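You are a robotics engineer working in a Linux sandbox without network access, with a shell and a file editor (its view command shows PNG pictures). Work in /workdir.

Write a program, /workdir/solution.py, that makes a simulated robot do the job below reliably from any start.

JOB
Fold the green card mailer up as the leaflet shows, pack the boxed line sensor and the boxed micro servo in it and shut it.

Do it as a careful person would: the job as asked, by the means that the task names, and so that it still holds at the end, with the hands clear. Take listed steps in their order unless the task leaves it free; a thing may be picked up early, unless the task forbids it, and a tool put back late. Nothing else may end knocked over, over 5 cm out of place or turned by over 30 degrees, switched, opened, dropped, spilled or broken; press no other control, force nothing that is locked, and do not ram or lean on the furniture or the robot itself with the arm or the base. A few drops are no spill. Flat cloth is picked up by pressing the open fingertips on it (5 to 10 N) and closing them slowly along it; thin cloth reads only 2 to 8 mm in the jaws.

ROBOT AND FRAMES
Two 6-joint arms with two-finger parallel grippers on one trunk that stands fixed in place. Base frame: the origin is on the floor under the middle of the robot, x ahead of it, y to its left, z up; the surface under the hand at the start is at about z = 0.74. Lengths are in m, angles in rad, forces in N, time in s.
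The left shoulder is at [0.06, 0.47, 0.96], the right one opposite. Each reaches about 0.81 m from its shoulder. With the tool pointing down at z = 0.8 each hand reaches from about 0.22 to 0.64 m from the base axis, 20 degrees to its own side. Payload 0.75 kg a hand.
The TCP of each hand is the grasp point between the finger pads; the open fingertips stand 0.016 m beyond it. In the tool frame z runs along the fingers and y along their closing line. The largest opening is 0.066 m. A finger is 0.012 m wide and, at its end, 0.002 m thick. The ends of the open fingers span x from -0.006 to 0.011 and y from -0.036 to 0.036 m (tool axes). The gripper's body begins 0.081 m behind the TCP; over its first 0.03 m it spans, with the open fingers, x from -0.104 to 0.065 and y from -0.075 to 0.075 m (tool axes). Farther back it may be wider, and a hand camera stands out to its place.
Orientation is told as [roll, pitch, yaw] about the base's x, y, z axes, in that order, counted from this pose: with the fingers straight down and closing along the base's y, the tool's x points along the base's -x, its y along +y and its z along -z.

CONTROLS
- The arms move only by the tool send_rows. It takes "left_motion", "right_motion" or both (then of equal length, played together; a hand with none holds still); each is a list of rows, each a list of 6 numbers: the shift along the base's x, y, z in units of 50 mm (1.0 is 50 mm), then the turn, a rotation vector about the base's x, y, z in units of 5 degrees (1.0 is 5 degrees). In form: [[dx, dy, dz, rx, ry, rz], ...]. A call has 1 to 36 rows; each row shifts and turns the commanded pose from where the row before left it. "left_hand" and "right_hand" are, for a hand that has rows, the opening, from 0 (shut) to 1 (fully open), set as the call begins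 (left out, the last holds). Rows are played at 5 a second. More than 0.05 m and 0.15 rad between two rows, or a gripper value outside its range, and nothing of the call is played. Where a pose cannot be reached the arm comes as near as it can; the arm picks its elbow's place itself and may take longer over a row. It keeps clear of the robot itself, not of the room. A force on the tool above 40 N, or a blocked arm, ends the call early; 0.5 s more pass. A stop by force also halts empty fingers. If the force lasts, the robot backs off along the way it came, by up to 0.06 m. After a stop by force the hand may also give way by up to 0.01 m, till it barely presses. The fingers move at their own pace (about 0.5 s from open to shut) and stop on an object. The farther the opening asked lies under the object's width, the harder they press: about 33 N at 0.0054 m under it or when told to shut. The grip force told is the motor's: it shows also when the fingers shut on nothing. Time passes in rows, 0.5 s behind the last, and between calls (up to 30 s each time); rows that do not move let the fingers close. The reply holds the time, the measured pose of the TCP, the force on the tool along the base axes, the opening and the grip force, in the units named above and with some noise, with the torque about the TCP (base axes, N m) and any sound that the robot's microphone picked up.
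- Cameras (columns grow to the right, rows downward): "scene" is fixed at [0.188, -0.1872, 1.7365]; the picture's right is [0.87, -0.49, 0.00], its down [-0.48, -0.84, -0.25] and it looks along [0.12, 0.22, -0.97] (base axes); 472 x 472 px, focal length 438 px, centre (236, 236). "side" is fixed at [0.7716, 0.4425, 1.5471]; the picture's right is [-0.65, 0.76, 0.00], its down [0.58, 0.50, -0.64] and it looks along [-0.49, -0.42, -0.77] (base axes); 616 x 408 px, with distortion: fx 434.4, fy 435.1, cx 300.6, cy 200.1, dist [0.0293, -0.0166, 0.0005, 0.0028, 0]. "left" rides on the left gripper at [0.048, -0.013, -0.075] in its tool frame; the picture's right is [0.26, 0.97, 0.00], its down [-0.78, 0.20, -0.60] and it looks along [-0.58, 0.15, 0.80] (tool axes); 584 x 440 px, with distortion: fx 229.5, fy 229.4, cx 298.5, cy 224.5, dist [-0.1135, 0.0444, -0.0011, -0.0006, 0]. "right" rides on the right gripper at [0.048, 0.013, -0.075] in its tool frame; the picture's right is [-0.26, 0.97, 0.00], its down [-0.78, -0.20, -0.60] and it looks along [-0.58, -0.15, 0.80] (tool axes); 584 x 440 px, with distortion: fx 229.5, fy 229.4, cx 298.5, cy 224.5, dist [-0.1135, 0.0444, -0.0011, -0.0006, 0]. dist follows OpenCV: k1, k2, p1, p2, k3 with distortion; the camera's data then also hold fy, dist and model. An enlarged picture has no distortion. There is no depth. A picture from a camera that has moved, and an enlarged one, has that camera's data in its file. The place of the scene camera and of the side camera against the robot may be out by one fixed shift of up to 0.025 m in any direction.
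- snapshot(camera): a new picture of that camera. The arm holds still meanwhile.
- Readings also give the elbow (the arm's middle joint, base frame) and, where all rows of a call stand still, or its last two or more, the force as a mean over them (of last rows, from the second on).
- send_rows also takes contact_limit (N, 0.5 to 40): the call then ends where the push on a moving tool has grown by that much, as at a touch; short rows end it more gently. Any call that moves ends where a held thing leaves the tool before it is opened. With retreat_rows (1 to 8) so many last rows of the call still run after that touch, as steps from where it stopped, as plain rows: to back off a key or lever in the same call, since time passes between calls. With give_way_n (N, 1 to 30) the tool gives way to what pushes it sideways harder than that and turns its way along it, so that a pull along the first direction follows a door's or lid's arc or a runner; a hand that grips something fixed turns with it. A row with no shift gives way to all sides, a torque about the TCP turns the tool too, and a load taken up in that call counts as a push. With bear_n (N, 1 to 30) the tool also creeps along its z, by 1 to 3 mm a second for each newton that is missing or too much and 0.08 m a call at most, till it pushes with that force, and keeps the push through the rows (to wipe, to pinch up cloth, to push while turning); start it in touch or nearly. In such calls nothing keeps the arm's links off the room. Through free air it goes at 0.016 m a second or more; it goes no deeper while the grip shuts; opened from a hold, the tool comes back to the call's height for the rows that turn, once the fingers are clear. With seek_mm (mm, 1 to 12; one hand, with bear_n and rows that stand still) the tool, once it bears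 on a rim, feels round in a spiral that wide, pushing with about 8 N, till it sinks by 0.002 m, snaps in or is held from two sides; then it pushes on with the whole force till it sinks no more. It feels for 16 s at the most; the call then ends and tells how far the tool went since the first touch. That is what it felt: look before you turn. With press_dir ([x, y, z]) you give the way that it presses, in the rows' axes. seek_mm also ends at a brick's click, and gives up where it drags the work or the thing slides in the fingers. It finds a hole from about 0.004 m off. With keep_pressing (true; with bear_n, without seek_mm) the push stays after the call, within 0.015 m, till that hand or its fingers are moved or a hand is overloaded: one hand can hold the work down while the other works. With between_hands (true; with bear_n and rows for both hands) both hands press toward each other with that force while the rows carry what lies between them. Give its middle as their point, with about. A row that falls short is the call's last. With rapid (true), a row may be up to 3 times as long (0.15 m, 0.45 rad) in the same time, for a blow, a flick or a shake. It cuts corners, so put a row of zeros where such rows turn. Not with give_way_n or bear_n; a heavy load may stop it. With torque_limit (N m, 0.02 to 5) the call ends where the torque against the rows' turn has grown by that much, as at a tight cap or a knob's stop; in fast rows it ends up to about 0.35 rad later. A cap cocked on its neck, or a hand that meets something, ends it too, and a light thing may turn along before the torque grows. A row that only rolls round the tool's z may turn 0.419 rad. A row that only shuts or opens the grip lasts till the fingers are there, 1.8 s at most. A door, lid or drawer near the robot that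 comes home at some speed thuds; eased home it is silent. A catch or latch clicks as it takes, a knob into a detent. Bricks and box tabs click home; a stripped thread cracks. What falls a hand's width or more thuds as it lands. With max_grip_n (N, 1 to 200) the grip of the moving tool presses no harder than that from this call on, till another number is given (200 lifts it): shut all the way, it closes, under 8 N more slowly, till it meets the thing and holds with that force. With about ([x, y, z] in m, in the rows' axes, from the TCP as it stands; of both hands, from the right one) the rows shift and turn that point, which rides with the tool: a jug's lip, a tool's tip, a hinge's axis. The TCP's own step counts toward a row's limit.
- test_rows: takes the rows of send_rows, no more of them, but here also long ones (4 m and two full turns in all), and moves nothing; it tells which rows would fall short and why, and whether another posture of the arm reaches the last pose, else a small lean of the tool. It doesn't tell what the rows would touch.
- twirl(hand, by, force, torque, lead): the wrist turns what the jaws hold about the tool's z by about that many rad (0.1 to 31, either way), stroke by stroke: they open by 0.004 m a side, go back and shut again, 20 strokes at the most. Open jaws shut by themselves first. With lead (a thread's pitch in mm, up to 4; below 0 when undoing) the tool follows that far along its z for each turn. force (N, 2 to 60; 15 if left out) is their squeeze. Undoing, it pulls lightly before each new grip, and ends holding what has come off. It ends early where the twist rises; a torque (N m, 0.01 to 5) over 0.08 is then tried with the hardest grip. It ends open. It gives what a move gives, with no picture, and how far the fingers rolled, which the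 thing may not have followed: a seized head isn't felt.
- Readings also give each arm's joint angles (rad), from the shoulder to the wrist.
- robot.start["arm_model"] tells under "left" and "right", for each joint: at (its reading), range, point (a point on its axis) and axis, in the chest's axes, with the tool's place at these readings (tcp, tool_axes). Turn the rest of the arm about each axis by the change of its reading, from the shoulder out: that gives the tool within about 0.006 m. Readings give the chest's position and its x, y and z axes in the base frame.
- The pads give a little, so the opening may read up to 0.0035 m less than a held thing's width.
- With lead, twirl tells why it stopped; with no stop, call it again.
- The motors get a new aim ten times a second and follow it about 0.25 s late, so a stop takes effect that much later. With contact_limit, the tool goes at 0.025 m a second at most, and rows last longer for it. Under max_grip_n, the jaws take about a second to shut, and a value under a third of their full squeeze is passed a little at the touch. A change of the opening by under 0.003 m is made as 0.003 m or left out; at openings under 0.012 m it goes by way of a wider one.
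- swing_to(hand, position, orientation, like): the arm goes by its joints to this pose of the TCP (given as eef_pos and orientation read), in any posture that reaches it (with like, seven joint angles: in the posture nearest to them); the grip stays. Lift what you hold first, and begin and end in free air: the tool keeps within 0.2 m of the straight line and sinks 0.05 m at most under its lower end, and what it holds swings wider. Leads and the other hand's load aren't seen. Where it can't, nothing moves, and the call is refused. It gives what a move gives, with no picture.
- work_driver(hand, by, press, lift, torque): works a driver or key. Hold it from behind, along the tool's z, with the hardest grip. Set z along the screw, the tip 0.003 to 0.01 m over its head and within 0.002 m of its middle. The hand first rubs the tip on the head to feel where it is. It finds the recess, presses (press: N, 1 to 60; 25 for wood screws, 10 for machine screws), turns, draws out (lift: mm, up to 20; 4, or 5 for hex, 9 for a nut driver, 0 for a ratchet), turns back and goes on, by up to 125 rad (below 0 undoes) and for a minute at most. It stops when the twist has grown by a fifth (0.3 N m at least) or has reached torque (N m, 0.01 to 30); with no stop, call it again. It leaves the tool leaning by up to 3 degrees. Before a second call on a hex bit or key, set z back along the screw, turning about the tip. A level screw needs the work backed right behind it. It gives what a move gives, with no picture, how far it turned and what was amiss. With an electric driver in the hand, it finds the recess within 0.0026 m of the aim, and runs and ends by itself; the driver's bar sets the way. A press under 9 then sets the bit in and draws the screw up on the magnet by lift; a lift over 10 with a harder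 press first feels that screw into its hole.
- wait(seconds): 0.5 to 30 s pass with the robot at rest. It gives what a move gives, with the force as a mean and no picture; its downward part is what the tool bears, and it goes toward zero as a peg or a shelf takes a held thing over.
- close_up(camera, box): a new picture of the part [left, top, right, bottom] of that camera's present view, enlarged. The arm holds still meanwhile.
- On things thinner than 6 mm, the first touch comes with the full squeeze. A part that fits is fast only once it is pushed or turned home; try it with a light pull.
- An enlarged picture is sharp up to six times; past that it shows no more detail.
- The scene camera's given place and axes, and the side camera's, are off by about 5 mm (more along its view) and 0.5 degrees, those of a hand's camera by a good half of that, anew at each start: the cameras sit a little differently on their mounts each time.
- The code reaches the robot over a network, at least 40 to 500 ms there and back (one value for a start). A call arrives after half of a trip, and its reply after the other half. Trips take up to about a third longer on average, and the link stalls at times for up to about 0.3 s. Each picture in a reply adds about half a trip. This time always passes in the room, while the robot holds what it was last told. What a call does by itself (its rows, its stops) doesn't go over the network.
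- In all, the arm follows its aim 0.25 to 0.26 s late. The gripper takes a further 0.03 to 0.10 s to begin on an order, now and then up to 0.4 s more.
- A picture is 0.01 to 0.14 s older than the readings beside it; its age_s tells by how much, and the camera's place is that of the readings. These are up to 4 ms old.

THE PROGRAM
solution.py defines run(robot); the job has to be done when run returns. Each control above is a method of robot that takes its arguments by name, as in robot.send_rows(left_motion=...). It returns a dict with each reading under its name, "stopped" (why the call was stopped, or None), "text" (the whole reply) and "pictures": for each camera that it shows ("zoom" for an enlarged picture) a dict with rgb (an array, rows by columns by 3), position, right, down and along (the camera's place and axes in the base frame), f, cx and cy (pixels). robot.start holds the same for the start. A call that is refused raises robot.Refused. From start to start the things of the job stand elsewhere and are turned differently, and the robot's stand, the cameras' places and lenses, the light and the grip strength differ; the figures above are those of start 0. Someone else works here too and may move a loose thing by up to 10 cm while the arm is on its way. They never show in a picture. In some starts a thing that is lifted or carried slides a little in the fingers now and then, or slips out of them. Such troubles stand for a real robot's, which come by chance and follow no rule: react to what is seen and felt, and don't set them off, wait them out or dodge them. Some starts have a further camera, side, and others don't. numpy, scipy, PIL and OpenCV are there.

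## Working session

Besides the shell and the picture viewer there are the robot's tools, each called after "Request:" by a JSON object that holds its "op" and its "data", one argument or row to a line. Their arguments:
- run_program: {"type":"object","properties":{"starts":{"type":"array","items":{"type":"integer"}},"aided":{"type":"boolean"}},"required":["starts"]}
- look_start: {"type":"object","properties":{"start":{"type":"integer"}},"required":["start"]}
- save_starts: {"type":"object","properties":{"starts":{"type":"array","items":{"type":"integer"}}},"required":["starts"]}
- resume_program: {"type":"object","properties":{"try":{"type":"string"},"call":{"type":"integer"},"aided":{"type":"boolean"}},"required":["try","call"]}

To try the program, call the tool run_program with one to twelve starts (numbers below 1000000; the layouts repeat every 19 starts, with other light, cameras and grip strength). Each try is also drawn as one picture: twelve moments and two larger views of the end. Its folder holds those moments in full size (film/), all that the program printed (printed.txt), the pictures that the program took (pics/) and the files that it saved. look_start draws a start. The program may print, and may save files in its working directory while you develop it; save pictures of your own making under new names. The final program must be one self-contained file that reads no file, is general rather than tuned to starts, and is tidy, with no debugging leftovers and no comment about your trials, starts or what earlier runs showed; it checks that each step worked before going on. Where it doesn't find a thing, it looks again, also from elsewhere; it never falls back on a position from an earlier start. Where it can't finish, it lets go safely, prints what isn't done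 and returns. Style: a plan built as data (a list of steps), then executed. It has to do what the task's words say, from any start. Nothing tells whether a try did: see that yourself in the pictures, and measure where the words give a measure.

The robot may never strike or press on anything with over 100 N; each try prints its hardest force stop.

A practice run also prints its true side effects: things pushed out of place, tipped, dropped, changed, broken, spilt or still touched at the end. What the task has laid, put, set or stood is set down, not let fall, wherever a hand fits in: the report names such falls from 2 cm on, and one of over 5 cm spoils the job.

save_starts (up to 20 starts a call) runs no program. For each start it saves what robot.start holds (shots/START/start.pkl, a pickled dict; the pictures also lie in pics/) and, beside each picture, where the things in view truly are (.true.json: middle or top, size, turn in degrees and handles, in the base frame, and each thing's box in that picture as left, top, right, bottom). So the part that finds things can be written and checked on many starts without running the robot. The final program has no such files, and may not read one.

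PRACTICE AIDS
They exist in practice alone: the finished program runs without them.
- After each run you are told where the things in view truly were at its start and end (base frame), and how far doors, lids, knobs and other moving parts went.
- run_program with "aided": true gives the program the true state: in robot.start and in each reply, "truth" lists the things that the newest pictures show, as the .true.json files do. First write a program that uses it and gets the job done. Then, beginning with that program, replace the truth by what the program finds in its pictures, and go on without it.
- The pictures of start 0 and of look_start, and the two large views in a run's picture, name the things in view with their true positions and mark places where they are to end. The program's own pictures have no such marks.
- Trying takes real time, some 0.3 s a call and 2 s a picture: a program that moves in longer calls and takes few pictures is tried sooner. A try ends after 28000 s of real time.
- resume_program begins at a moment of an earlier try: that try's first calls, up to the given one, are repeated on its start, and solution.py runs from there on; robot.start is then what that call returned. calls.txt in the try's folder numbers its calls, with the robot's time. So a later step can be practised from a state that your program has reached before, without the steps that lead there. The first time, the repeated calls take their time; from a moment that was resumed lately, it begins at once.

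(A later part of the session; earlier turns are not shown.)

```bash
cd /workdir; sed -n 1,330p solution.py
```

```text
"""Fold the card mailer, pack the two boxed parts in it and shut it.

PLAN, at the end of this file, lists the steps. Before each step the cameras measure where the mailer lies and how
far each of its creases is bent; the first step whose result is not there yet is then carried out.

Lengths are in mm, forces in N, joint angles in rad and all other angles in degrees. The work frame is the robot's
base frame with z counted from the bench top. The mailer's frame has its origin under the middle of the base panel,
u pointing from the front wall to the lid and v to the left.
"""
import re
from collections import Counter, namedtuple
from contextlib import suppress
from functools import partial

import cv2
import numpy as np
from scipy.spatial.transform import Rotation

BENCH = np.array([0, 0, 740.0])
U, V, Z = np.eye(3)
HANDS = ('left', 'right')
SIGN = {'left': 1, 'right': -1}
OTHER = {'left': 'right', 'right': 'left'}


class Setback(Exception):
    """A step did not go as planned; the hands withdraw and the mailer is looked at again."""


class GiveUp(Exception):
    """The job cannot be finished."""


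# ---------------------------------------------------------------------------------------------------- geometry

def rot(vector):
    """The matrix of a rotation vector (rad)."""
    return cv2.Rodrigues(np.asarray(vector, float))[0]


def rotvec(matrix):
    return Rotation.from_matrix(matrix).as_rotvec()


def turn(axis, degrees):
    return rot(axis * np.radians(degrees))


def cos_sin(degrees):
    return np.cos(np.radians(degrees)), np.sin(np.radians(degrees))


def unit(vector):
    return np.asarray(vector, float) / np.linalg.norm(vector)


def leaning(du, dv, roll):
    """The axes of a hand that stands du and dv degrees towards +u and +v of its fingertips, closing at roll from u."""
    return frame(-np.array([*np.tan(np.radians([du, dv])), 1]), (*cos_sin(roll), 0))


def frame(z, y):
    """The tool's axes with the fingers along z, closing as nearly as possible along y."""
    z = unit(z)
    y = unit(y - z * np.dot(y, z))
    return np.column_stack([np.cross(y, z), y, z])


def least_squares(residuals, spread, tolerances):
    """Robust Gauss-Newton fit of unknowns that lie about zero with the given spread; one round for each tolerance."""
    x = np.zeros(len(spread))
    for tolerance in tolerances:
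        r = residuals(x)
        slope = np.column_stack([(residuals(x + step) - r) / step.sum() for step in np.diag(spread * 4e-3)])
        weighted = slope.T / (1 + (r / tolerance) ** 2)
        information = weighted @ slope + np.diag(spread ** -2.0)
        x = x - np.linalg.solve(information, weighted @ r + x / spread ** 2)
    return x, np.linalg.inv(information)


def climb(score, x, steps, halvings):
    """Pattern search for the highest score."""
    x, steps, best = np.array(x, float), np.array(steps, float), score(x)
    for _ in range(halvings + 1):
        for _ in range(12):
            before = best
            for step in np.vstack([np.diag(steps), -np.diag(steps)]):
                value = score(x + step)
                if value > best:
                    x, best = x + step, value
            if best == before:
                break
        steps /= 2
    return x


# ---------------------------------------------------------------------------------------------------- the arms

SHOULDER = {hand: np.array([60, 470 * SIGN[hand], 220.0]) for hand in HANDS}
UPPER_ARM, FOREARM, WRIST_TO_TCP = np.array([59.55, 0, 300]), 300.0, 199.7
TOOL_ON_WRIST = np.array([[0, 0, 1.0], [0, 1, 0], [-1, 0, 0]])
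TCP_TO_TIP = np.array([3.6, 0, 15.6])
FULL_GAP, FULL_GRIP = 66.6, 200
LEAST_ROLL = -3.25


def linkage(hand, q):
    """The point between the fingertips, the tool's axes, the elbow and the wrist at these joint angles."""
    mirror = -SIGN[hand]
    upper = rot(Z * mirror * q[0]) @ rot(V * q[1])
    fore = upper @ rot(V * (q[2] - np.pi / 2))
    axes = fore @ rot(U * mirror * q[3]) @ rot(V * q[4]) @ rot(U * mirror * q[5]) @ TOOL_ON_WRIST
    elbow = SHOULDER[hand] + upper @ UPPER_ARM
    wrist = elbow + FOREARM * fore[:, 0]
    return wrist + axes @ (WRIST_TO_TCP * Z + TCP_TO_TIP), axes, elbow, wrist


def tip_pose(hand, q):
    return linkage(hand, q)[:2]


def joints_for(hand, tip, axes):
    """The joint angles that put the fingertips there, elbow up; None if that is out of reach."""
    wrist = tip - axes @ (WRIST_TO_TCP * Z + TCP_TO_TIP) - SHOULDER[hand]
    upper, span, out = np.linalg.norm(UPPER_ARM), np.linalg.norm(wrist), np.hypot(*wrist[:2])
    if span > upper + FOREARM:
        return None
    heading = np.arctan2(wrist[1], wrist[0])
    rise = np.arctan2(wrist[2], out) + np.arccos((upper ** 2 + span ** 2 - FOREARM ** 2) / (2 * upper * span))
    dip = np.arctan2(upper * np.sin(rise) - wrist[2], out - upper * np.cos(rise))
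    shoulder = np.pi / 2 - rise - np.arctan2(UPPER_ARM[0], UPPER_ARM[2])
    m = (rot(Z * heading) @ rot(V * dip)).T @ axes @ TOOL_ON_WRIST.T
    mirror = -SIGN[hand]
    roll = (mirror * np.arctan2(m[0, 1], m[0, 2]) - LEAST_ROLL) % (2 * np.pi) + LEAST_ROLL
    return np.array([mirror * heading, shoulder, dip - shoulder + np.pi / 2, mirror * np.arctan2(m[1, 0], -m[2, 0]),
                     np.arccos(np.clip(m[0, 0], -1, 1)), roll])


def tip_slopes(hand, q):
    """How far the fingertips move per rad of each joint."""
    tip = tip_pose(hand, q)[0]
    return np.column_stack([(tip_pose(hand, q + step)[0] - tip) / 1e-5 for step in np.eye(6) * 1e-5])


# ---------------------------------------------------------------------------------------------------- the mailer

HALF_CARD = 1.5
Panel = namedtuple('Panel', 'parent hinge axis outline')


def blank():
    """The panels of the flat blank, each after the panel it hangs on."""
    def whole(half):
        return half + [(u, -v) for u, v in reversed(half)]

    notch = [(-113.4 + 11 * c, 11.2 * s) for c, s in map(cos_sin, (15, 45, 70, 90))]
    ear = [(57.6, 89.9), (57.6, 135.8), (61.8, 140.3), (95.5, 140.2), (109.8, 115), (111.2, 89.9)]
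    wing = [(116.5, 81.85), (117.7, 90.7), (121.6, 99.2), (128, 107.6), (137, 116.3), (149, 125.1), (160.8, 132.3),
            (193.5, 132.3), (212.2, 81.85)]
    tuck = [(217.4, 77.7), (249, 77.7), (257.2, 76), (264.8, 70.9), (269.2, 64.1), (270.9, 55.8)]
    panels = {'base': (None, 0 * U, U, whole([(-54, 93.3), (54.1, 93.3)])),
              'front': ('base', -54 * U, V, whole(notch + [(-113.4, 91.2), (-54, 91.2)])),
              'back': ('base', 54.1 * U, -V, whole([(54.1, 91.2), (114.3, 91.2)])),
              'lid': ('back', 113 * U, -V, whole([(113, 83.3), (218.8, 83.3)])),
              'tuck': ('lid', 217.4 * U, -V, whole(tuck))}
    for side, sign in SIGN.items():
        for name, parent, hinge, outline in (
                ('outer', 'base', 93.3, [(-55.6, 93.3), (-55.6, 153.8), (55.6, 153.8), (55.6, 93.3)]),
                ('top', f'{side} outer', 152.3, [(-51.5, 152.3), (-51.5, 159.2), (51.5, 159.2), (51.5, 152.3)]),
                ('inner', f'{side} top', 159.15, [(-51.4, 159.2), (-48.4, 216.9), (48.4, 216.9), (51.4, 159.2)]),
                ('front ear', 'front', 89.9, [(-u, v) for u, v in ear]),
                ('back ear', 'back', 89.9, ear),
                ('wing', 'lid', 81.85, wing)):
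            panels[f'{side} {name}'] = (parent, sign * hinge * V, sign * U, [(u, sign * v) for u, v in outline])
    return {name: Panel(parent, hinge, axis, np.array([(u, v, 0.0) for u, v in outline]))
            for name, (parent, hinge, axis, outline) in panels.items()}


PANELS = blank()
NAMES = list(PANELS)
CREASES = NAMES[1:]
CORNERS = np.vstack([panel.outline for panel in PANELS.values()])
CORNER_OWNER = np.repeat(np.arange(len(NAMES)), [len(panel.outline) for panel in PANELS.values()])
CORNER_SPLITS = np.flatnonzero(np.diff(CORNER_OWNER)) + 1
CHART_ORIGIN, CHART_SCALE = np.array([-130, -230]), 2


def chart():
    """A raster of the flat blank that tells which panel lies where (-1: none)."""
    owner = np.full((920, 840), -1, np.int16)
    for index, panel in enumerate(PANELS.values()):
        cv2.fillPoly(owner, [np.int32(np.round((panel.outline[:, :2] - CHART_ORIGIN) * CHART_SCALE))], index)
    return owner


CHART = chart()


def panel_at(points):
    cell = np.round((points[..., :2] - CHART_ORIGIN) * CHART_SCALE).clip(0, np.array(CHART.shape[::-1]) - 1).astype(int)
    return CHART[cell[..., 1], cell[..., 0]]


def rim(pitch=4.0):
    """Points along the panels' outlines: owner, place, direction, outward normal, and whether it is a cut edge."""
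    rows = []
    for index, panel in enumerate(PANELS.values()):
        for a, b in zip(panel.outline, np.roll(panel.outline, -1, 0)):
            along = unit(b - a)
            out = np.cross(along, Z) * np.sign(cv2.contourArea(np.float32(panel.outline[:, :2]), True))
            count = max(1, int((np.linalg.norm(b - a) - 2) / pitch))
            for point in a + np.outer((np.arange(count) + 0.5) / count, b - a):
                at_tab = abs(point[1]) > 216 and 15 < abs(point[0]) < 41
                if not at_tab:
                    rows.append((index, point, along, out, panel_at(point + out) < 0))
    return namedtuple('Rim', 'owner point along out cut')(*map(np.array, zip(*rows)))


RIM = rim()


def hanging_on(name):
    """The indices of a panel and of all that move with it."""
    family = [name]
    for other, panel in PANELS.items():
        if panel.parent in family:
            family.append(other)
    return [NAMES.index(member) for member in family]


def fold_up(fold):
    """Rotation and shift of every panel in the mailer's frame, for the given crease angles."""
    placed = {'base': (np.eye(3), HALF_CARD * Z)}
    for name in CREASES:
        parent, hinge, axis, _ = PANELS[name]
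        (axes, shift), bend = placed[parent], turn(axis, fold.get(name, 0))
        placed[name] = (axes @ bend, shift + axes @ (hinge - bend @ hinge))
    return tuple(map(np.array, zip(*placed.values())))


def carried(placed, owner, points):
    """Where points of the flat blank get to with their panels."""
    return np.einsum('nij,nj->ni', placed[0][owner], points) + placed[1][owner]


def on_panel(name, fold, point, axes=np.eye(3)):
    turned, shift = (part[NAMES.index(name)] for part in fold_up(fold))
    return turned @ point + shift, turned @ axes


def card_on_rays(placed, eye, points):
    """For each panel and each ray from the eye through a point: how far before the point it is hit (nan: missed)."""
    axes, shift = placed
    start = np.einsum('kij,ki->kj', axes, eye - shift)[:, None]
    ray = (points - eye) @ axes
    share = -start[..., 2] / np.where(np.abs(ray[..., 2]) < 1e-6, 1e-6, ray[..., 2])
    hit = (share > 0) & (panel_at(start + share[..., None] * ray) == np.arange(len(NAMES))[:, None])
    return np.where(hit, (1 - share) * np.linalg.norm(points - eye, axis=1), np.nan)


# ---------------------------------------------------------------------------------------------------- seeing

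class Camera(namedtuple('Camera', 'eye axes f centre')):
    """A pinhole camera; the columns of axes are the picture's right, its down and the line of sight."""

    @classmethod
    def of(cls, picture):
        return cls(np.array(picture['position']) * 1000 - BENCH,
                   np.column_stack([picture['right'], picture['down'], picture['along']]),
                   picture['f'], np.array([picture['cx'], picture['cy']]))

    def depth(self, points):
        return (points - self.eye) @ self.axes[:, 2]

    def range(self):
        """Roughly how far away the bench is in the middle of the picture."""
        return self.eye[2] / max(-self.axes[2, 2], 0.7)

    def across(self, points):
        return (points - self.eye) @ self.axes[:, :2]

    def project(self, points):
        return self.centre + self.f * self.across(points) / np.maximum(self.depth(points), 10)[..., None]

    def from_mailer(self, pose):
        """The same camera in the frame of a mailer at (x, y, yaw)."""
        back = turn(Z, -pose[2])
        return self._replace(eye=back @ (self.eye - (*pose[:2], 0)), axes=back @ self.axes)

    def nudged(self, change, pivot):
        """The camera turned by change[3:] (rad) about a pivot and shifted by change[:3]."""
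        turned = rot(change[3:])
        return self._replace(eye=pivot + turned @ (self.eye - pivot) + change[:3], axes=turned @ self.axes)


class View:
    """A picture sorted into green card, things that are surely not the card, and the rest."""
    SHRINK = 3

    def __init__(self, camera, rgb):
        self.camera = camera
        self.rgb = cv2.GaussianBlur(rgb.astype(np.float32), (0, 0), 0.8)
        red, green, blue = cv2.split(self.rgb)
        card = (green > 1.1 * red + 4) & (green > 1.1 * blue + 3)
        clear = (red > 95) & (red > 0.97 * green)
        vote = card.astype(np.float32) - clear
        self.layers = cv2.merge([(red - green) / (red + green + 30), vote])
        self.votes = cv2.resize(vote, None, fx=1 / self.SHRINK, fy=1 / self.SHRINK, interpolation=cv2.INTER_AREA)

    def past_the_hands(self):
        """Take whatever is grey for the robot, which tells nothing about what lies behind it."""
        self.layers[..., 1] *= np.ptp(self.rgb, axis=2) > 0.22 * self.rgb.max(2)
        return self

    def cover(self, camera, polygons):
        """A mask, in the size of votes, of what these polygons hide."""
        mask = np.zeros(self.votes.shape, np.uint8)
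        for polygon in polygons:
            pixels = (camera.project(polygon) / self.SHRINK - 0.5).clip(-2000, 2000)
            cv2.fillPoly(mask, [np.int32(pixels * 16)], 1, shift=4)
        return mask

    def overlap(self, pose, polygons):
        """The area (mm2) of card less that of other things within the mailer's silhouette."""
        cell = self.SHRINK * self.camera.range() / self.camera.f
        return float(np.vdot(self.votes, self.cover(self.camera.from_mailer(pose), polygons))) * cell ** 2

    def edges(self, camera, placed, reach, panels=range(len(NAMES))):
        """Look for the rim of the panels within reach (mm) of where it should show."""
        chosen = np.isin(RIM.owner, panels)
```

```bash
cd /workdir; grep -n "^def \|^class \|    def " solution.py | sed -n 40,200p; cat f/mk.sh; ls f
```

```text
358:    def steps(self, pixel, normal, reach):
375:class Edges(namedtuple('Edges', 'owner local normal found verdict')):
378:    def misfit(self, camera, placed):
384:def side_rolled(fold, side):
388:def tucked_in(fold):
392:def outlines(fold):
396:class Tracker:
402:    def __init__(self, views, pose, fold, limits=()):
409:    def within_limits(self, fold):
412:    def open_to_view(self, panels):
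417:    def overlap(self, pose, polygons):
420:    def edges(self, fold, reach, panels=range(len(NAMES))):
424:    def search(self):
430:    def slide(self, step=6):
433:    def scan(self, crease, by_edges, inertia=0.6):
437:        def score(angle):
449:    def refine(self, reaches, creases=CREASES):
456:            def moved(x):
460:            def misfit(x):
469:    def tally(self):
475:    def quality(self):
479:    def lock_on(self):
490:    def fit(self, changed=()):
510:def sight_blank(view, pose, spread):
531:def footprint(part, pose):
536:def find_part(view, part, centre, span, tumbled, cell=1.5):
562:    def score(pose):
581:class Arm:
587:    def __init__(self, hand, reply):
594:    def read(self, reply):
600:    def restart(self):
605:    def pose(self):
609:    def target(self):
613:    def trim(self):
618:    def sag(self, q):
625:    def command(self):
633:    def row(self, target):
644:    def course(self, waypoints, by_joints, pieces=8):
646:        def joints(tip, axes):
663:    def durations(self, targets, speed):
669:    def camera(self, nominal, joints, errors):
676:class Rig:
680:    def __init__(self, robot):
690:    def note(self, reply):
696:    def wait(self, seconds):
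699:    def move(self, paths, speed, gaps=None, rest=0, by_joints=False, trim=False, carrying=False, **options):
714:    def play(self, targets, carrying, options):
737:    def shoot(self, name, points=None):
753:    def look(self, name, points=None):
762:def mirrored(waypoint, hand):
769:def both(*waypoints):
792:class Job:
795:    def __init__(self, robot):
806:    def clicked(self, side):
810:    def limits(self):
816:    def lid_gap(self):
820:    def to_lookout(self, lookout=LOOKOUT):
823:    def to_work_frame(self, points):
826:    def to_mailer_frame(self, pose):
829:    def find_blank(self):
842:    def calibrate(self):
863:    def sight_with(self, hand):
873:    def adjust(self, sights, guess):
875:        def misfit(x):
887:    def surroundings(self, margin, *folds):
891:    def survey(self, *outcomes):
914:    def follow(self, bends):
925:    def glance(self):
935:    def locate(self, part):
950:    def check_contents(self):
963:    def stowed(self, part):
968:    def lane(self):
973:    def withdraw(self):
990:class Site:
994:    def __init__(self, job, hand, attempt):
1000:    def bend(self, crease):
1003:    def place(self, waypoint, hand):
1010:    def holding_at(self):
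1014:    def move(self, speed, work=(), hold=(), gap=None, hold_gap=None, **options):
1019:    def approach(self, work=(), hold=(), gap=None, hold_gap=None):
1024:    def make_up(self, waypoint):
1041:def pad(point, axes, finger, gap, push=(0, 0, 0)):
1046:def on_arc(hinge, flat, angle, radius, behind=0.0, raised=Z):
1052:def sweep(waypoint_at, start, end, count=4):
1056:def pin(u, v, axes, force):
1061:def raise_wing(site):
1067:    def beside(out, up, push=(0, 0, 0)):
1070:    def rolled(angle, squeeze, dip=0):
1088:def on_wing(front, back, wing, slew=0, depth=28):
1096:def cranking(hinge, front, back, wing, slew, pull, drive):
1102:def crease_walls(site):
1132:def behind_lid(angle, radius, v, rise, lean, twist):
1141:def set_back_wall(site):
1146:    def on_wall(angle, radius, force=0):
1164:def set_front_wall(site):
1169:    def on_wall(angle, du, down=0, inward=0, radius=50):
1189:def set_ear(end, site):
1195:    def on_ear(angle, force=0.0):
1221:def raise_side(site):
1225:    def at(v, z, push=(0, 0, 0)):
1228:    def braced(side_push, down=20):
1231:    def under(angle, radius, inward, drive, du=0, dv=14, gap=FULL_GAP):
1235:    def above_top(angle, drive):
1261:def roll_side(site):
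1269:    def by_curl(*values):
1272:    def inner_finger(v, z, dv, gap=48):
1317:def seat_tabs(site):
1326:def grasp_axes(hand, pose):
1328:    def strain(axes):
1335:def pick_up(job, part):
1352:def grip(job, hand, part, point, axes):
1362:def put_down(job, point, axes):
1370:def put_back(job):
1383:def let_go(job):
1393:def set_aside(part, site):
1402:def pack(part, site):
1415:def lay_in_berth(part, site):
1422:def restow(part, site):
1433:def set_wing(site):
1439:    def side_on(slew):
1442:    def on_wing_at(angle, slew, force=0.0, u=58, radius=39):
1468:def over_lid(tip_forward):
1472:def hold_ledge(site, work, spot=LEDGE, force=8):
1482:def off_ledge(spot=LEDGE):
1486:def reopen_lid(site):
1493:    def hooking(angle, radius, drawn_back=0):
1505:def crease_tuck(site):
1511:    def fork(angle, radius=12):
1514:    def in_line(beyond, v):
1517:    def pushing(lean, force):
1532:def shut_lid(site):
1536:    def tilt(ajar):
1539:    def on_tuck(angle, radius):
1547:    def on_corner(ajar, push):
1555:    def on_lid(ajar, radius, tip_forward, force):
1559:    def expect(waypoint, leeway, trouble):
1582:def press_lid(site):
1594:def drag_blank(job, goal):
1601:    def track(hand, spot):
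1604:    def comfort(pair):
1617:    def at(stage, height, push=0 * Z):
1631:def carry_tray(job, goal):
1648:def straighten_front_wall(site):
1666:def bent(crease, least):
1670:def either(*conditions):
1674:def every(*conditions):
1678:def locked(side):
1682:def raised(side):
1686:def packed(part):
1690:def out_of_the_way(part):
1694:def lid_within(degrees):
1698:def flap_in(job):
1702:def tried(name, times):
1706:def side_wall_steps(side):
1710:    def folded(outer, top, inner):
1713:    def clicked(job):
1716:    def freshly_rolled(job):
1724:def packing_steps(part):
1771:def square_up(job, stand, strictly):
1783:def execute(job, plan):
1803:def run(robot):
#!/bin/bash
# f/mk.sh            -> final program;   f/mk.sh dev [HYBRID] [STOP] [RESUME run]
cd /workdir/f; cat a_base.py b_model.py c_vision.py d_motion.py e_job.py g_moves.py h_plan.py > ../solution.py
if [ "$1" = dev ]; then cat dev.py >> ../solution.py; printf "HYBRID=${2:-0}\nSTOP='$3'\nRESUME='$4'\n" >> ../solution.py; fi
python3 -m py_compile ../solution.py && wc -l ../solution.py
a_base.py
b_model.py
c_vision.py
d_motion.py
dev.py
dry.py
e_job.py
ed.py
g_moves.py
h_plan.py
margins.py
mk.sh
t_cal.py
t_look.py
```

```bash
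cd /workdir; sed -n 505,1060p solution.py
```

```text
            if not doubtful:
                break
        return self.quality()


def sight_blank(view, pose, spread):
    """Measure a camera's place against the flat blank: the camera in its frame, a pivot, and the covariance."""
    camera = view.camera.from_mailer(pose)
    pivot = camera.eye + camera.range() * camera.axes[:, 2]
    placed, change = fold_up({}), np.zeros(6)
    for reach in (14, 9, 6, 4, 2.5, 1.5):
        edges = view.edges(camera.nudged(change, pivot), placed, reach)
        if (edges.verdict > 0).sum() < 40:
            return None
        change, covariance = least_squares(lambda x: edges.misfit(camera.nudged(x, pivot), placed) / 0.5, spread,
                                           (1000, 2 * reach, reach / 2, reach / 2))
    if (edges.verdict < 0).sum() > 0.3 * (edges.verdict > 0).sum():
        return None
    return camera.nudged(change, pivot), pivot, covariance


Part = namedtuple('Part', 'name size colour berth')
SERVO = Part('boxed micro servo', (58, 36, 17), 'blue', 37)
SENSOR = Part('boxed line sensor', (72, 44, 16), 'orange', -33)


def footprint(part, pose):
    corners = np.array([(1, 1), (1, -1), (-1, -1), (-1, 1)]) * part.size[:2] / 2
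    return corners @ turn(Z, pose[2])[:2, :2].T + pose[:2]


def find_part(view, part, centre, span, tumbled, cell=1.5):
    """The (x, y, yaw) of a boxed part that lies within span of the centre, or None. It is known by its colour and,
    unless it may have tumbled, by its label."""
    length, width, height = part.size
    ticks = np.arange(-span - length, span + length, cell)
    x, y = np.meshgrid(centre[0] + ticks, centre[1] + ticks)
    pixels = np.float32(view.camera.project(np.dstack([x, y, np.full_like(x, height / 2 + 1)])) - 0.5)
    red, green, blue = cv2.split(cv2.remap(view.rgb, pixels, None, cv2.INTER_LINEAR) + 8)
    tint, warm = np.log(red / blue), (red > green) & (green > blue) & (red > 100)
    bench = np.where(warm, tint, np.median(tint[warm]) if warm.any() else 0.7)
    bench = cv2.medianBlur(np.uint8((bench * 100).clip(0, 255)), 2 * int(75 / cell) + 1) / 100
    if part.colour == 'blue':
        coloured = np.float32((blue > 1.3 * red) & (blue > 1.15 * green) & (blue > 70))
    else:
        excess = tint - bench.clip(0, min(np.median(bench), 0.95) + 0.15)
        excess = np.float32(excess * (red > 1.15 * green) * (red > 85))
        strongest = cv2.dilate(cv2.blur(excess, (int(8 / cell),) * 2), np.ones((int(100 / cell),) * 2))
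        coloured = ((excess - np.maximum(0.05, 0.4 * strongest - 0.07)) / 0.15).clip(0, 1)
    coloured = cv2.morphologyEx(coloured, cv2.MORPH_CLOSE, np.ones((int(8 / cell),) * 2))
    label = (tint < 0.5 * bench) & (np.minimum(red, blue) > 0.8 * green) & (green > 110)
    label &= cv2.blur(coloured, (int(24 / cell),) * 2) > 0.04
    evidence = np.where(np.maximum(np.maximum(red, green), blue) < 60, 0, np.maximum(coloured, 0.8 * label) - 0.35)
    near_label = cv2.dilate(np.float32(label), np.ones((int(24 / cell),) * 2))
    density = cv2.blur(coloured, (int(width / cell),) * 2)
    density[np.maximum(abs(x - centre[0]), abs(y - centre[1])) > span] = 0

    def score(pose):
        outline = (footprint(part, pose) - (x[0, 0], y[0, 0])) / cell
        mask = cv2.fillPoly(np.zeros(x.shape, np.uint8), [np.int32(outline * 16)], 1, shift=4)
        return cv2.mean(evidence, mask)[0]

    for candidates, enough in [(density * near_label, 0.1)] + [(density, 0.25)] * tumbled:
        if candidates.max() >= 0.08:
            seed = x.flat[candidates.argmax()], y.flat[candidates.argmax()]
            pose = max((climb(score, (*seed, yaw), (8, 8, 12), 3) for yaw in (0, 45, 90, 135)), key=score)
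            if score(pose) > enough:
                return pose
    return None


# ---------------------------------------------------------------------------------------------------- moving

Waypoint = namedtuple('Waypoint', 'tip axes push', defaults=[(0, 0, 0)])


class Arm:
    """One soft arm: turns true fingertip poses and pushes into the rows that bring them about."""
    STIFFNESS = np.array([43, 265, 227, 78, 37, 10.4]) * 1000
    TRAILING = np.array([5, 11.5, 5, 1, 0, 6]) / 1000
    LIMITS = np.array([(-3, -1.75, 0.3, -3, -1.8, -2.99), (3, 1.185, 3.05, 3, 2.15, 2.99)])

    def __init__(self, hand, reply):
        self.hand = hand
        self.errors = np.zeros(12)  # of the six joint readings, then of the camera's mount (shift, turn)
        self.bias = np.zeros(6)
        self.read(reply)
        self.restart()

    def read(self, reply):
        self.joints = np.delete(reply[f'{self.hand}_joint angles'], 2)
        self.tcp = np.array(reply[f'{self.hand}_eef_pos']) * 1000 - BENCH
        self.axes = Rotation.from_euler('xyz', reply[f'{self.hand}_orientation']).as_matrix() @ np.diag([-1, 1, -1])
        self.gap = reply[f'{self.hand}_grip_width'] * 1000

    def restart(self):
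        """Aim at the present pose, without any push, as the robot does after a stop."""
        self.aim, self.travel = np.r_[self.joints, 0, 0, 0], np.zeros(6)
        self.sent = self.command()

    def pose(self):
        tip, axes = tip_pose(self.hand, self.joints + self.errors[:6])
        return tip + self.tcp + self.axes @ TCP_TO_TIP - tip_pose(self.hand, self.joints)[0], axes

    def target(self):
        """The true joint angles aimed at, and the push."""
        return self.aim + np.r_[self.errors[:6], 0, 0, 0]

    def trim(self):
        """Learn from how far the hand has come to rest off its aim."""
        (tip, axes), (aim, aim_axes) = self.pose(), tip_pose(self.hand, self.target())
        self.bias += np.r_[0.7 * (tip - aim).clip(-8, 8), 0.4 * rotvec(axes @ aim_axes.T)]

    def sag(self, q):
        tip, axes, elbow, wrist = linkage(self.hand, q)
        outward = unit((wrist - SHOULDER[self.hand]) * (1, 1, 0))
        forearm = (0.7 * (wrist - elbow) + 0.9 * (tip - axes @ (13.6, 0, 135.6) - elbow)) @ outward
        upper = forearm + 2.6 * (elbow - SHOULDER[self.hand]) @ outward
        return np.array([0, 2.0 * upper, 1.3 * forearm, 0, 0, 0]) * 9.81e-6

    def command(self):
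        """The TCP pose that brings about the aim, allowing for joint friction, sag and the give under the push."""
        q, push = self.aim[:6], self.aim[6:]
        give = push @ tip_slopes(self.hand, self.target()[:6]) / self.STIFFNESS
        tip, axes = tip_pose(self.hand, (q + self.TRAILING * self.travel - self.sag(q) + give).clip(*self.LIMITS))
        axes = rot(-self.bias[3:]) @ axes
        return tip - self.bias[:3] - axes @ TCP_TO_TIP, axes

    def row(self, target):
        """The next row for send_rows on the way to this target."""
        aim = target - np.r_[self.errors[:6], 0, 0, 0]
        self.travel = (self.travel + (aim - self.aim)[:6] / 0.003).clip(-1, 1)
        self.aim = aim
        tcp, axes = self.command()
        shift, twist = tcp - self.sent[0], rotvec(axes @ self.sent[1].T)
        share = 1 / max(1, np.linalg.norm(shift) / 49, np.linalg.norm(twist) / 0.148)
        self.sent = (self.sent[0] + share * shift, rot(share * twist) @ self.sent[1])
        return [*(share * shift / 50), *(np.degrees(share * twist) / 5)]

    def course(self, waypoints, by_joints, pieces=8):
        """Closely spaced targets through the waypoints, in straight lines or in the joints."""
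        def joints(tip, axes):
            q = joints_for(self.hand, tip, axes)
            if q is None:
                raise Setback(f'the {self.hand} hand cannot reach that far')
            return q

        targets = [self.target()]
        for tip, axes, push in waypoints:
            first, last = targets[-1], np.r_[joints(tip, axes), push]
            start, start_axes = tip_pose(self.hand, first)
            for share in np.arange(1, pieces + 1) / pieces:
                targets.append(first + share * (last - first))
                if not by_joints:
                    targets[-1][:6] = joints(start + share * (tip - start),
                                             rot(share * rotvec(axes @ start_axes.T)) @ start_axes)
        return np.array(targets)

    def durations(self, targets, speed):
        poses = [tip_pose(self.hand, target) for target in targets]
        return [max(np.linalg.norm(b[0] - a[0]) / speed, np.linalg.norm(rotvec(b[1] @ a[1].T)) / min(0.6, speed / 83),
                    change[:6].max() / min(1.0, speed / 50), change[6:].max() / min(15, speed / 2), 1e-6)
                for a, b, change in zip(poses, poses[1:], np.abs(np.diff(targets, axis=0)))]

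    def camera(self, nominal, joints, errors):
        """Where the hand's camera truly is, given where the robot takes it to be."""
        (told, told_axes), (tip, axes) = tip_pose(self.hand, joints), tip_pose(self.hand, joints + errors[:6])
        return nominal._replace(eye=tip + axes @ ((nominal.eye - told) @ told_axes + errors[6:9]),
                                axes=axes @ rot(errors[9:]) @ told_axes.T @ nominal.axes)


class Rig:
    """Both arms and the cameras."""
    ROW_TIME, ROWS_PER_CALL = 0.2, 36

    def __init__(self, robot):
        self.robot = robot
        self.arms = {hand: Arm(hand, robot.start) for hand in HANDS}
        self.scene = Camera.of(robot.start['pictures']['scene'])
        self.shapes = {name: picture['rgb'].shape[1::-1] for name, picture in robot.start['pictures'].items()}
        self.lenses = {name: Camera.of(picture) for name, picture in robot.start['pictures'].items()}
        self.mounts = {hand: ((self.lenses[hand].eye - arm.tcp) @ arm.axes, arm.axes.T @ self.lenses[hand].axes)
                       for hand, arm in self.arms.items()}
        self.clicks = 0

    def note(self, reply):
        for arm in self.arms.values():
            arm.read(reply)
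        self.clicks += sum(line.count('click') for line in reply['text'].splitlines() if 'heard' in line)
        return reply

    def wait(self, seconds):
        self.note(self.robot.wait(seconds=seconds))

    def move(self, paths, speed, gaps=None, rest=0, by_joints=False, trim=False, carrying=False, **options):
        """Take the hands through their waypoints together at this speed (mm/s), then stand still for some rows."""
        count = max(map(len, paths.values()))
        paths = {hand: [Waypoint(*w) for w in path + path[-1:] * (count - len(path))] for hand, path in paths.items()}
        courses = {hand: self.arms[hand].course(path, by_joints) for hand, path in paths.items()}
        clock = np.r_[0, np.cumsum(np.max([self.arms[hand].durations(courses[hand], speed) for hand in paths], 0))]
        ticks = np.r_[np.linspace(0, clock[-1], int(np.ceil(clock[-1] / self.ROW_TIME)) + 1)[1:], [clock[-1]] * rest]
        targets = {hand: np.column_stack([np.interp(ticks, clock, column) for column in course.T])
                   for hand, course in courses.items()}
        options.update({f'{hand}_hand': min(1.0, gap / FULL_GAP) for hand, gap in (gaps or {}).items()})
        self.play(targets, carrying, options)
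        if trim:
            for hand in paths:
                self.arms[hand].trim()

    def play(self, targets, carrying, options):
        """Send the rows. Card that slides off a finger stops a call too, and with it the other hand's push;
        the push is then built up again before the move goes on."""
        rest, resumed = list(range(max(map(len, targets.values())))), 0
        while rest:
            rows = {f'{hand}_motion': [self.arms[hand].row(target) for target in course[rest[:self.ROWS_PER_CALL]]]
                    for hand, course in targets.items()}
            reply = self.note(self.robot.send_rows(**rows, **options))
            stopped = reply['stopped']
            if stopped and 'held thing' in stopped and not carrying and resumed < 6:
                resumed += 1
                rest = rest[np.clip(int(re.search(r'row (\d+)', stopped)[1]) - 2, 0, len(rest) - 1):]
                rest = rest[:1] * 3 + rest
                for hand, arm in self.arms.items():
                    targets.setdefault(hand, np.tile(arm.target(), (rest[-1] + 1, 1)))
                    arm.restart()
            elif stopped or 'out of reach' in reply['text']:
                for hand in HANDS if stopped else targets:
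                    self.arms[hand].restart()
                raise Setback(stopped or 'a pose was out of reach')
            else:
                rest = rest[self.ROWS_PER_CALL:]

    def shoot(self, name, points=None):
        """A picture without distortion, narrowed down to the points if there are any."""
        size = np.array(self.shapes[name], float)
        low, high = 0 * size, size
        if points is not None:
            camera = self.scene
            if name in HANDS:
                (tip, axes), (place, mount_axes) = self.arms[name].pose(), self.mounts[name]
                camera = self.lenses[name]._replace(eye=tip + axes @ (place - TCP_TO_TIP), axes=axes @ mount_axes)
            pixels = camera.project(points).clip(0, size)
            half = size / 2 * np.clip((np.ptp(pixels, axis=0) / size).max(), 1 / 5, 1)
            middle = ((pixels.min(0) + pixels.max(0)) / 2).clip(half, size - half)
            low, high = middle - half, middle + half
        box = [int(round(side)) for side in (*low, *high)]
        return self.robot.close_up(camera=name, box=box)['pictures']['zoom']

    def look(self, name, points=None):
        picture = self.shoot(name, points)
        camera = Camera.of(picture)
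        if name in HANDS:
            arm = self.arms[name]
            return View(arm.camera(camera, arm.joints, arm.errors), picture['rgb'])
        return View(camera._replace(eye=self.scene.eye, axes=self.scene.axes), picture['rgb'])


def mirrored(waypoint, hand):
    """A waypoint written for the left hand, as it is for the given one."""
    tip, axes, push = Waypoint(*waypoint)
    mirror = np.diag([1.0, SIGN[hand], 1.0])
    return Waypoint(mirror @ tip, mirror @ axes @ mirror, mirror @ push)


def both(*waypoints):
    return {hand: [mirrored(waypoint, hand) for waypoint in waypoints] for hand in HANDS}


# ---------------------------------------------------------------------------------------------------- the job's state

FLAT = dict.fromkeys(CREASES, 0.0)
WIDE_OPEN = dict.fromkeys(HANDS, FULL_GAP)
LOOKOUT = ((335, 310, 210), leaning(0, 0, 0))
OTHER_LOOKOUT = ((290, 270, 260), leaning(8, -6, 25))
PART_LOOKOUTS = [((290, 300, 190), leaning(14, 0, 90)), ((330, 150, 240), leaning(12, -8, 110)),
                 ((390, 390, 200), leaning(16, 0, 70))]
SIGHTING_POSES = [((380, 190, 130), leaning(0, 12, 30)), ((420, 130, 90), leaning(-25, 20, 75)),
                  ((480, 130, 70), leaning(0, 14, 90)), ((450, 190, 60), leaning(-15, 48, 30)),
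                  ((350, 110, 60), leaning(0, 35, 0)), ((390, 110, 60), leaning(-14, 17, 270)),
                  ((390, 210, 70), leaning(-4, 12, 280)), ((350, 170, 150), leaning(-10, 25, 200)),
                  ((400, 150, 120), leaning(-10, 50, 90)), ((335, 240, 210), leaning(0, 0, 0))]
LOCKED_WALL = {'outer': 89.5, 'top': 84, 'inner': 95, 'front ear': 90, 'back ear': 90}
ARM_SPREAD = np.array([0.03, 0.015, 0.015, 0.06, 0.04, 0.08] + [3] * 3 + [0.005] * 3)
Sight = namedtuple('Sight', 'hand joints nominal camera pivot weight')
Load = namedtuple('Load', 'part hand gap origin axes')


class Job:
    """What is known about the mailer and the parts, and the means of finding it out."""

    def __init__(self, robot):
        self.rig = Rig(robot)
        self.pose, self.fold = None, dict(FLAT)
        self.doubted = None
        self.views = []
        self.parts = {}
        self.packed = {}
        self.load, self.tumbled = None, set()
        self.clicks = Counter()
        self.tries = Counter()

    def clicked(self, side):
        """Whether both tabs of a side wall have been heard to go home."""
        return self.clicks[side] >= 2

    def limits(self):
        """The play left to the creases that the locked side walls hold."""
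        limits = {f'{side} {name}': (angle, angle) for side in filter(self.clicked, HANDS)
                  for name, angle in LOCKED_WALL.items()}
        return {**limits, 'front': (82, 92), 'back': (82, 92)} if all(map(self.clicked, HANDS)) else limits

    def lid_gap(self):
        """By how many degrees the lid stands open."""
        return 180 - self.fold['back'] - self.fold['lid']

    def to_lookout(self, lookout=LOOKOUT):
        self.rig.move(both(lookout), 220, WIDE_OPEN, rest=1, by_joints=True)

    def to_work_frame(self, points):
        return np.asarray(points, float) @ turn(Z, self.pose[2]).T + (*self.pose[:2], 0)

    def to_mailer_frame(self, pose):
        return np.r_[(turn(Z, -self.pose[2]) @ (*(pose - self.pose)[:2], 0))[:2], pose[2] - self.pose[2]]

    def find_blank(self):
        """The flat blank in the scene camera, with the hands first in one place and then in another."""
        for lookout in (LOOKOUT, OTHER_LOOKOUT, LOOKOUT):
            self.to_lookout(lookout)
            tracker = Tracker([self.rig.look('scene')], (0, 0, 0), FLAT)
            tracker.search()
            self.pose = tracker.pose
            view = self.rig.look('scene', self.surroundings(40))
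            sight = sight_blank(view, self.pose, np.array([25, 25, 20, 0.01, 0.01, 0.1]))
            if sight:
                return sight[0]
        raise GiveUp('the flat mailer is nowhere to be seen')

    def calibrate(self):
        """Find the errors of both arms and of all cameras from pictures of the flat blank."""
        for _ in range(3):
            before = self.find_blank()
            guess, sights = self.pose, []
            for waypoint in SIGHTING_POSES:
                paths = both(waypoint)
                shift = np.clip(guess[1] + 0.8 * guess[2], -70, 100) * V
                self.rig.move({hand: [path[0]._replace(tip=path[0].tip + shift)] for hand, path in paths.items()}, 220,
                              rest=1, by_joints=True)
                sights += filter(None, map(self.sight_with, HANDS))
                self.adjust(sights, guess)
            view = self.rig.look('scene', self.surroundings(40))
            after = sight_blank(view, guess, np.array([25, 25, 20, 0.01, 0.01, 0.1]))
            enough = min(Counter(sight.hand for sight in sights)[hand] for hand in HANDS) >= 5
            if enough and after and np.abs(after[0].across(CORNERS) - before.across(CORNERS)).max() < 3:
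                scene = after[0].from_mailer((0, 0, -self.pose[2]))
                self.rig.scene = self.rig.scene._replace(eye=scene.eye + (*self.pose[:2], 0), axes=scene.axes)
                return
        raise GiveUp('the arms could not be measured against the mailer')

    def sight_with(self, hand):
        arm, picture = self.rig.arms[hand], self.rig.shoot(hand)
        nominal = Camera.of(picture)
        tracker = Tracker([View(arm.camera(nominal, arm.joints, arm.errors), picture['rgb'])], self.pose, FLAT)
        tracker.slide(8)
        sight = sight_blank(tracker.views[0], tracker.pose, np.array([20, 20, 20, 0.08, 0.08, 0.08]))
        if sight:
            covariance = 2 * sight[2] + np.diag([0.25] * 3 + [0.0015] * 3) ** 2
            return Sight(hand, arm.joints, nominal, *sight[:2], np.linalg.inv(np.linalg.cholesky(covariance)))

    def adjust(self, sights, guess):
        """The blank's pose and the arms' errors that best explain the sights."""
        def misfit(x):
            rows = [np.zeros(1)]
            for hand, joints, nominal, seen, pivot, weight in sights:
                errors = x[3:15] if hand == 'left' else x[15:]
                camera = self.rig.arms[hand].camera(nominal, joints, errors).from_mailer(guess + x[:3])
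                twist = camera.axes @ seen.axes.T
                rows.append(weight @ np.r_[camera.eye - pivot - twist @ (seen.eye - pivot), rotvec(twist)])
            return np.concatenate(rows)

        x = least_squares(misfit, np.r_[25, 25, 3, ARM_SPREAD, ARM_SPREAD], (1e4, 1e4, 10, 4, 3))[0]
        self.pose, self.rig.arms['left'].errors, self.rig.arms['right'].errors = guess + x[:3], x[3:15], x[15:]

    def surroundings(self, margin, *folds):
        corners = np.vstack([np.vstack(outlines(fold)) for fold in (self.fold, *folds)])
        return self.to_work_frame(np.vstack([corners + margin * way for way in (U, -U, V, -V)]))

    def survey(self, *outcomes):
        """Measure the mailer with the hands clear of it; outcomes tell how the creases just worked on may stand."""
        guesses = [{**self.fold, **outcome} for outcome in outcomes] + [self.fold]
        changed = [crease for crease in CREASES if any(crease in outcome for outcome in outcomes)]
        for lookout, narrow, enough in ((LOOKOUT, True, 0.65), (LOOKOUT, False, 0.62), (OTHER_LOOKOUT, False, 0.55)):
            self.to_lookout(lookout)
            points = self.surroundings(30, *guesses) if narrow else None
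            self.views = [self.rig.look(name, points) for name in ('scene', *HANDS)]
            fits = []
            for fold in guesses:
                tracker = Tracker(self.views, self.pose, fold, self.limits())
                if not narrow:
                    tracker.search()
                fits.append((tracker.fit(changed), tracker))
                if fits[-1][0] > 0.85 and not tucked_in(fold):
                    break
            # A flap that is tucked in shows no rim that could speak for it, so that guess gets a small start.
            quality, tracker = max(fits, key=lambda fit: fit[0] + 0.04 * tucked_in(fit[1].fold))
            if quality > enough:
                self.pose, self.fold = tracker.pose, tracker.fold
                return quality
        raise GiveUp('the mailer cannot be made out in the pictures')

    def follow(self, bends):
        """In the middle of a manoeuvre, with some creases bent about so: measure how far the mailer has slid."""
        fold = {**self.fold, **bends}
        points = self.surroundings(20, fold)
        tracker = Tracker([self.rig.look(name, points) for name in ('scene', *HANDS)], self.pose, fold)
        tracker.slide()
        tracker.refine((8, 5, 3), list(bends))
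        if tracker.quality() < 0.5 or np.abs(tracker.pose - self.pose).max() > 30:
            raise Setback('the mailer has slid away')
        self.pose = tracker.pose

    def glance(self):
        """With the hands about to touch it: make sure that the mailer still lies where it did.
        A doubt that a survey has just cleared is not raised again."""
        view = self.rig.look('scene', self.surroundings(20)).past_the_hands()
        hits, misses = (count.sum() for count in Tracker([view], self.pose, self.fold).tally())
        cleared, self.doubted = self.doubted is not None and np.abs(self.pose - self.doubted).max() < 3, None
        if misses > hits + 10 and not cleared:
            self.doubted = self.pose
            raise Setback('the mailer seems to have been moved')

    def locate(self, part):
        """Find a part on the bench, looking from one place after another."""
        likely = 'left' if self.parts.get(part, (0, part.berth))[1] > 0 else 'right'
        for waypoint in PART_LOOKOUTS:
            for hand in (likely, OTHER[likely]):
                self.rig.move({hand: [mirrored(waypoint, hand)], OTHER[hand]: [mirrored(LOOKOUT, OTHER[hand])]}, 220,
                              WIDE_OPEN, rest=1, by_joints=True)
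                for camera in (hand, 'scene'):
                    view = self.rig.look(camera)
                    pose = find_part(view, part, (430, 260 * SIGN[hand]), 260, part in self.tumbled, cell=2.5)
                    if pose is not None:
                        self.parts[part] = pose
                        return pose
        raise GiveUp(f'the {part.name} is nowhere to be seen')

    def check_contents(self):
        """While the finished tray stands open, note where in it the parts lie. Turned-in wings may hide them."""
        if not all(map(self.clicked, HANDS)) or self.lid_gap() < 65:
            return
        if max(self.fold['left wing'], self.fold['right wing']) < 45:
            self.packed = {}
        for part in {SERVO, SENSOR} - set(self.packed):
            for view in self.views:
                pose = find_part(view, part, self.pose, 75, part in self.tumbled)
                if pose is not None and (np.abs(self.to_mailer_frame(pose)[:2]) < (38, 70)).all():
                    self.packed[part] = self.to_mailer_frame(pose)
                    break

    def stowed(self, part):
        """Whether a packed part is clear of the tuck flap, the wings and the lane down the middle."""
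        u, v = footprint(part, self.packed[part]).T
        return u.min() > -45 and np.abs(v).max() < 75 and (np.sign(part.berth) * (v - 4)).min() > 6

    def lane(self):
        """The v of the strip of floor between the two packed parts."""
        servo, sensor = (footprint(part, self.packed[part])[:, 1] for part in (SERVO, SENSOR))
        return (servo.min() + sensor.max()) / 2

    def withdraw(self):
        """Let go, and draw each hand back along its fingers, up, and out to its side."""
        paths, gaps = {}, {}
        for hand, arm in self.rig.arms.items():
            tip, axes = arm.pose()
            paths[hand] = [(tip, axes)] * 2
            if abs(tip[1]) < 280 or tip[2] < 120:
                back = tip - 80 * axes[:, 2]
                aside = np.array([min(tip[0], 440), max(SIGN[hand] * back[1], 200) * SIGN[hand], max(tip[2], 170)])
                if joints_for(hand, back, axes) is None:
                    back = tip + (-15, 30 * SIGN[hand], 40)
                paths[hand] = [(back, axes), (aside, axes)]
            gaps[hand] = max(arm.gap + 12, 30) if arm.gap > 1 else 8
        self.rig.move({hand: [self.rig.arms[hand].pose()] for hand in HANDS}, 60, gaps, rest=3, max_grip_n=FULL_GRIP)
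        self.rig.move(paths, 100)


class Site:
    """The mailer's frame for a manoeuvre. These are written with the left hand at work on the mailer's left side
    and the right hand holding; for the right hand the site mirrors them."""

    def __init__(self, job, hand, attempt):
        self.job, self.rig, self.attempt = job, job.rig, attempt
        self.hand = hand or ('left' if job.pose[1] > 0 else 'right')
        self.arm = job.rig.arms[self.hand]
        self.pinned_at = job.pose

    def bend(self, crease):
        return self.job.fold[crease if crease in PANELS else f'{self.hand} {crease}']

    def place(self, waypoint, hand):
        """The working hand follows the mailer when it slides; the holding hand keeps its place."""
        tip, axes, push = mirrored(waypoint, self.hand)
        x, y, yaw = self.job.pose if hand == self.hand else self.pinned_at
        heading = turn(Z, yaw)
        return Waypoint(heading @ tip + (x, y, 0), heading @ axes, heading @ push)

    def holding_at(self):
        tip = self.rig.arms[OTHER[self.hand]].pose()[0] - (*self.pinned_at[:2], 0)
        return turn(Z, -self.pinned_at[2]) @ tip * (1, SIGN[self.hand], 1)

    def move(self, speed, work=(), hold=(), gap=None, hold_gap=None, **options):
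        roles = ((self.hand, work, gap), (OTHER[self.hand], hold, hold_gap))
        paths = {hand: [self.place(waypoint, hand) for waypoint in path] for hand, path, _ in roles if path}
        self.rig.move(paths, speed, {hand: width for hand, _, width in roles if width is not None}, **options)

    def approach(self, work=(), hold=(), gap=None, hold_gap=None):
        """Swing in from the lookout and check on the mailer once more."""
        self.move(200, work, hold, gap, hold_gap, by_joints=True)
        self.job.glance()

    def make_up(self, waypoint):
        """If the working hand has fallen short of a waypoint, aim that much beyond it."""
        aim = self.place(waypoint, self.hand)
        short = aim.tip - self.arm.pose()[0]
        if np.linalg.norm(short) > 1.5:
            self.rig.move({self.hand: [aim._replace(tip=aim.tip + short.clip(-12, 12))]}, 30, rest=1)


# ---------------------------------------------------------------------------------------------------- manoeuvres

FRONT_HINGE, BACK_HINGE = np.array([-54, 0, HALF_CARD]), np.array([54.1, 0, HALF_CARD])
SIDE_HINGE, WALL_HEIGHT, LID_LENGTH = np.array([0, 93.3, HALF_CARD]), 59, 104.4
ON_FLAP = leaning(0, -33, 180)
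ON_FLOOR = leaning(-14, -17, 270)
INTO_TRAY = leaning(-14, 0, 270)


def pad(point, axes, finger, gap, push=(0, 0, 0)):
    """The waypoint that puts the tip of one finger (+1 or -1 along the tool's y) at the point."""
    return Waypoint(np.array(point, float) - finger * gap / 2 * axes[:, 1], axes, push)


def on_arc(hinge, flat, angle, radius, behind=0.0, raised=Z):
    """A point just behind a panel that has turned from the direction flat towards raised, and its direction."""
    c, s = cos_sin(angle)
    return hinge + radius * (c * flat + s * raised) + behind * (s * flat - c * raised), c * flat + s * raised


def sweep(waypoint_at, start, end, count=4):
    return [waypoint_at(*values) for values in np.linspace(start, end, count + 1)[1:]]


def pin(u, v, axes, force):
    """Set the fingertips on flat card, then press."""
    return [((u, v, 5), axes), ((u, v, 5), axes, (0, 0, -force))]
```

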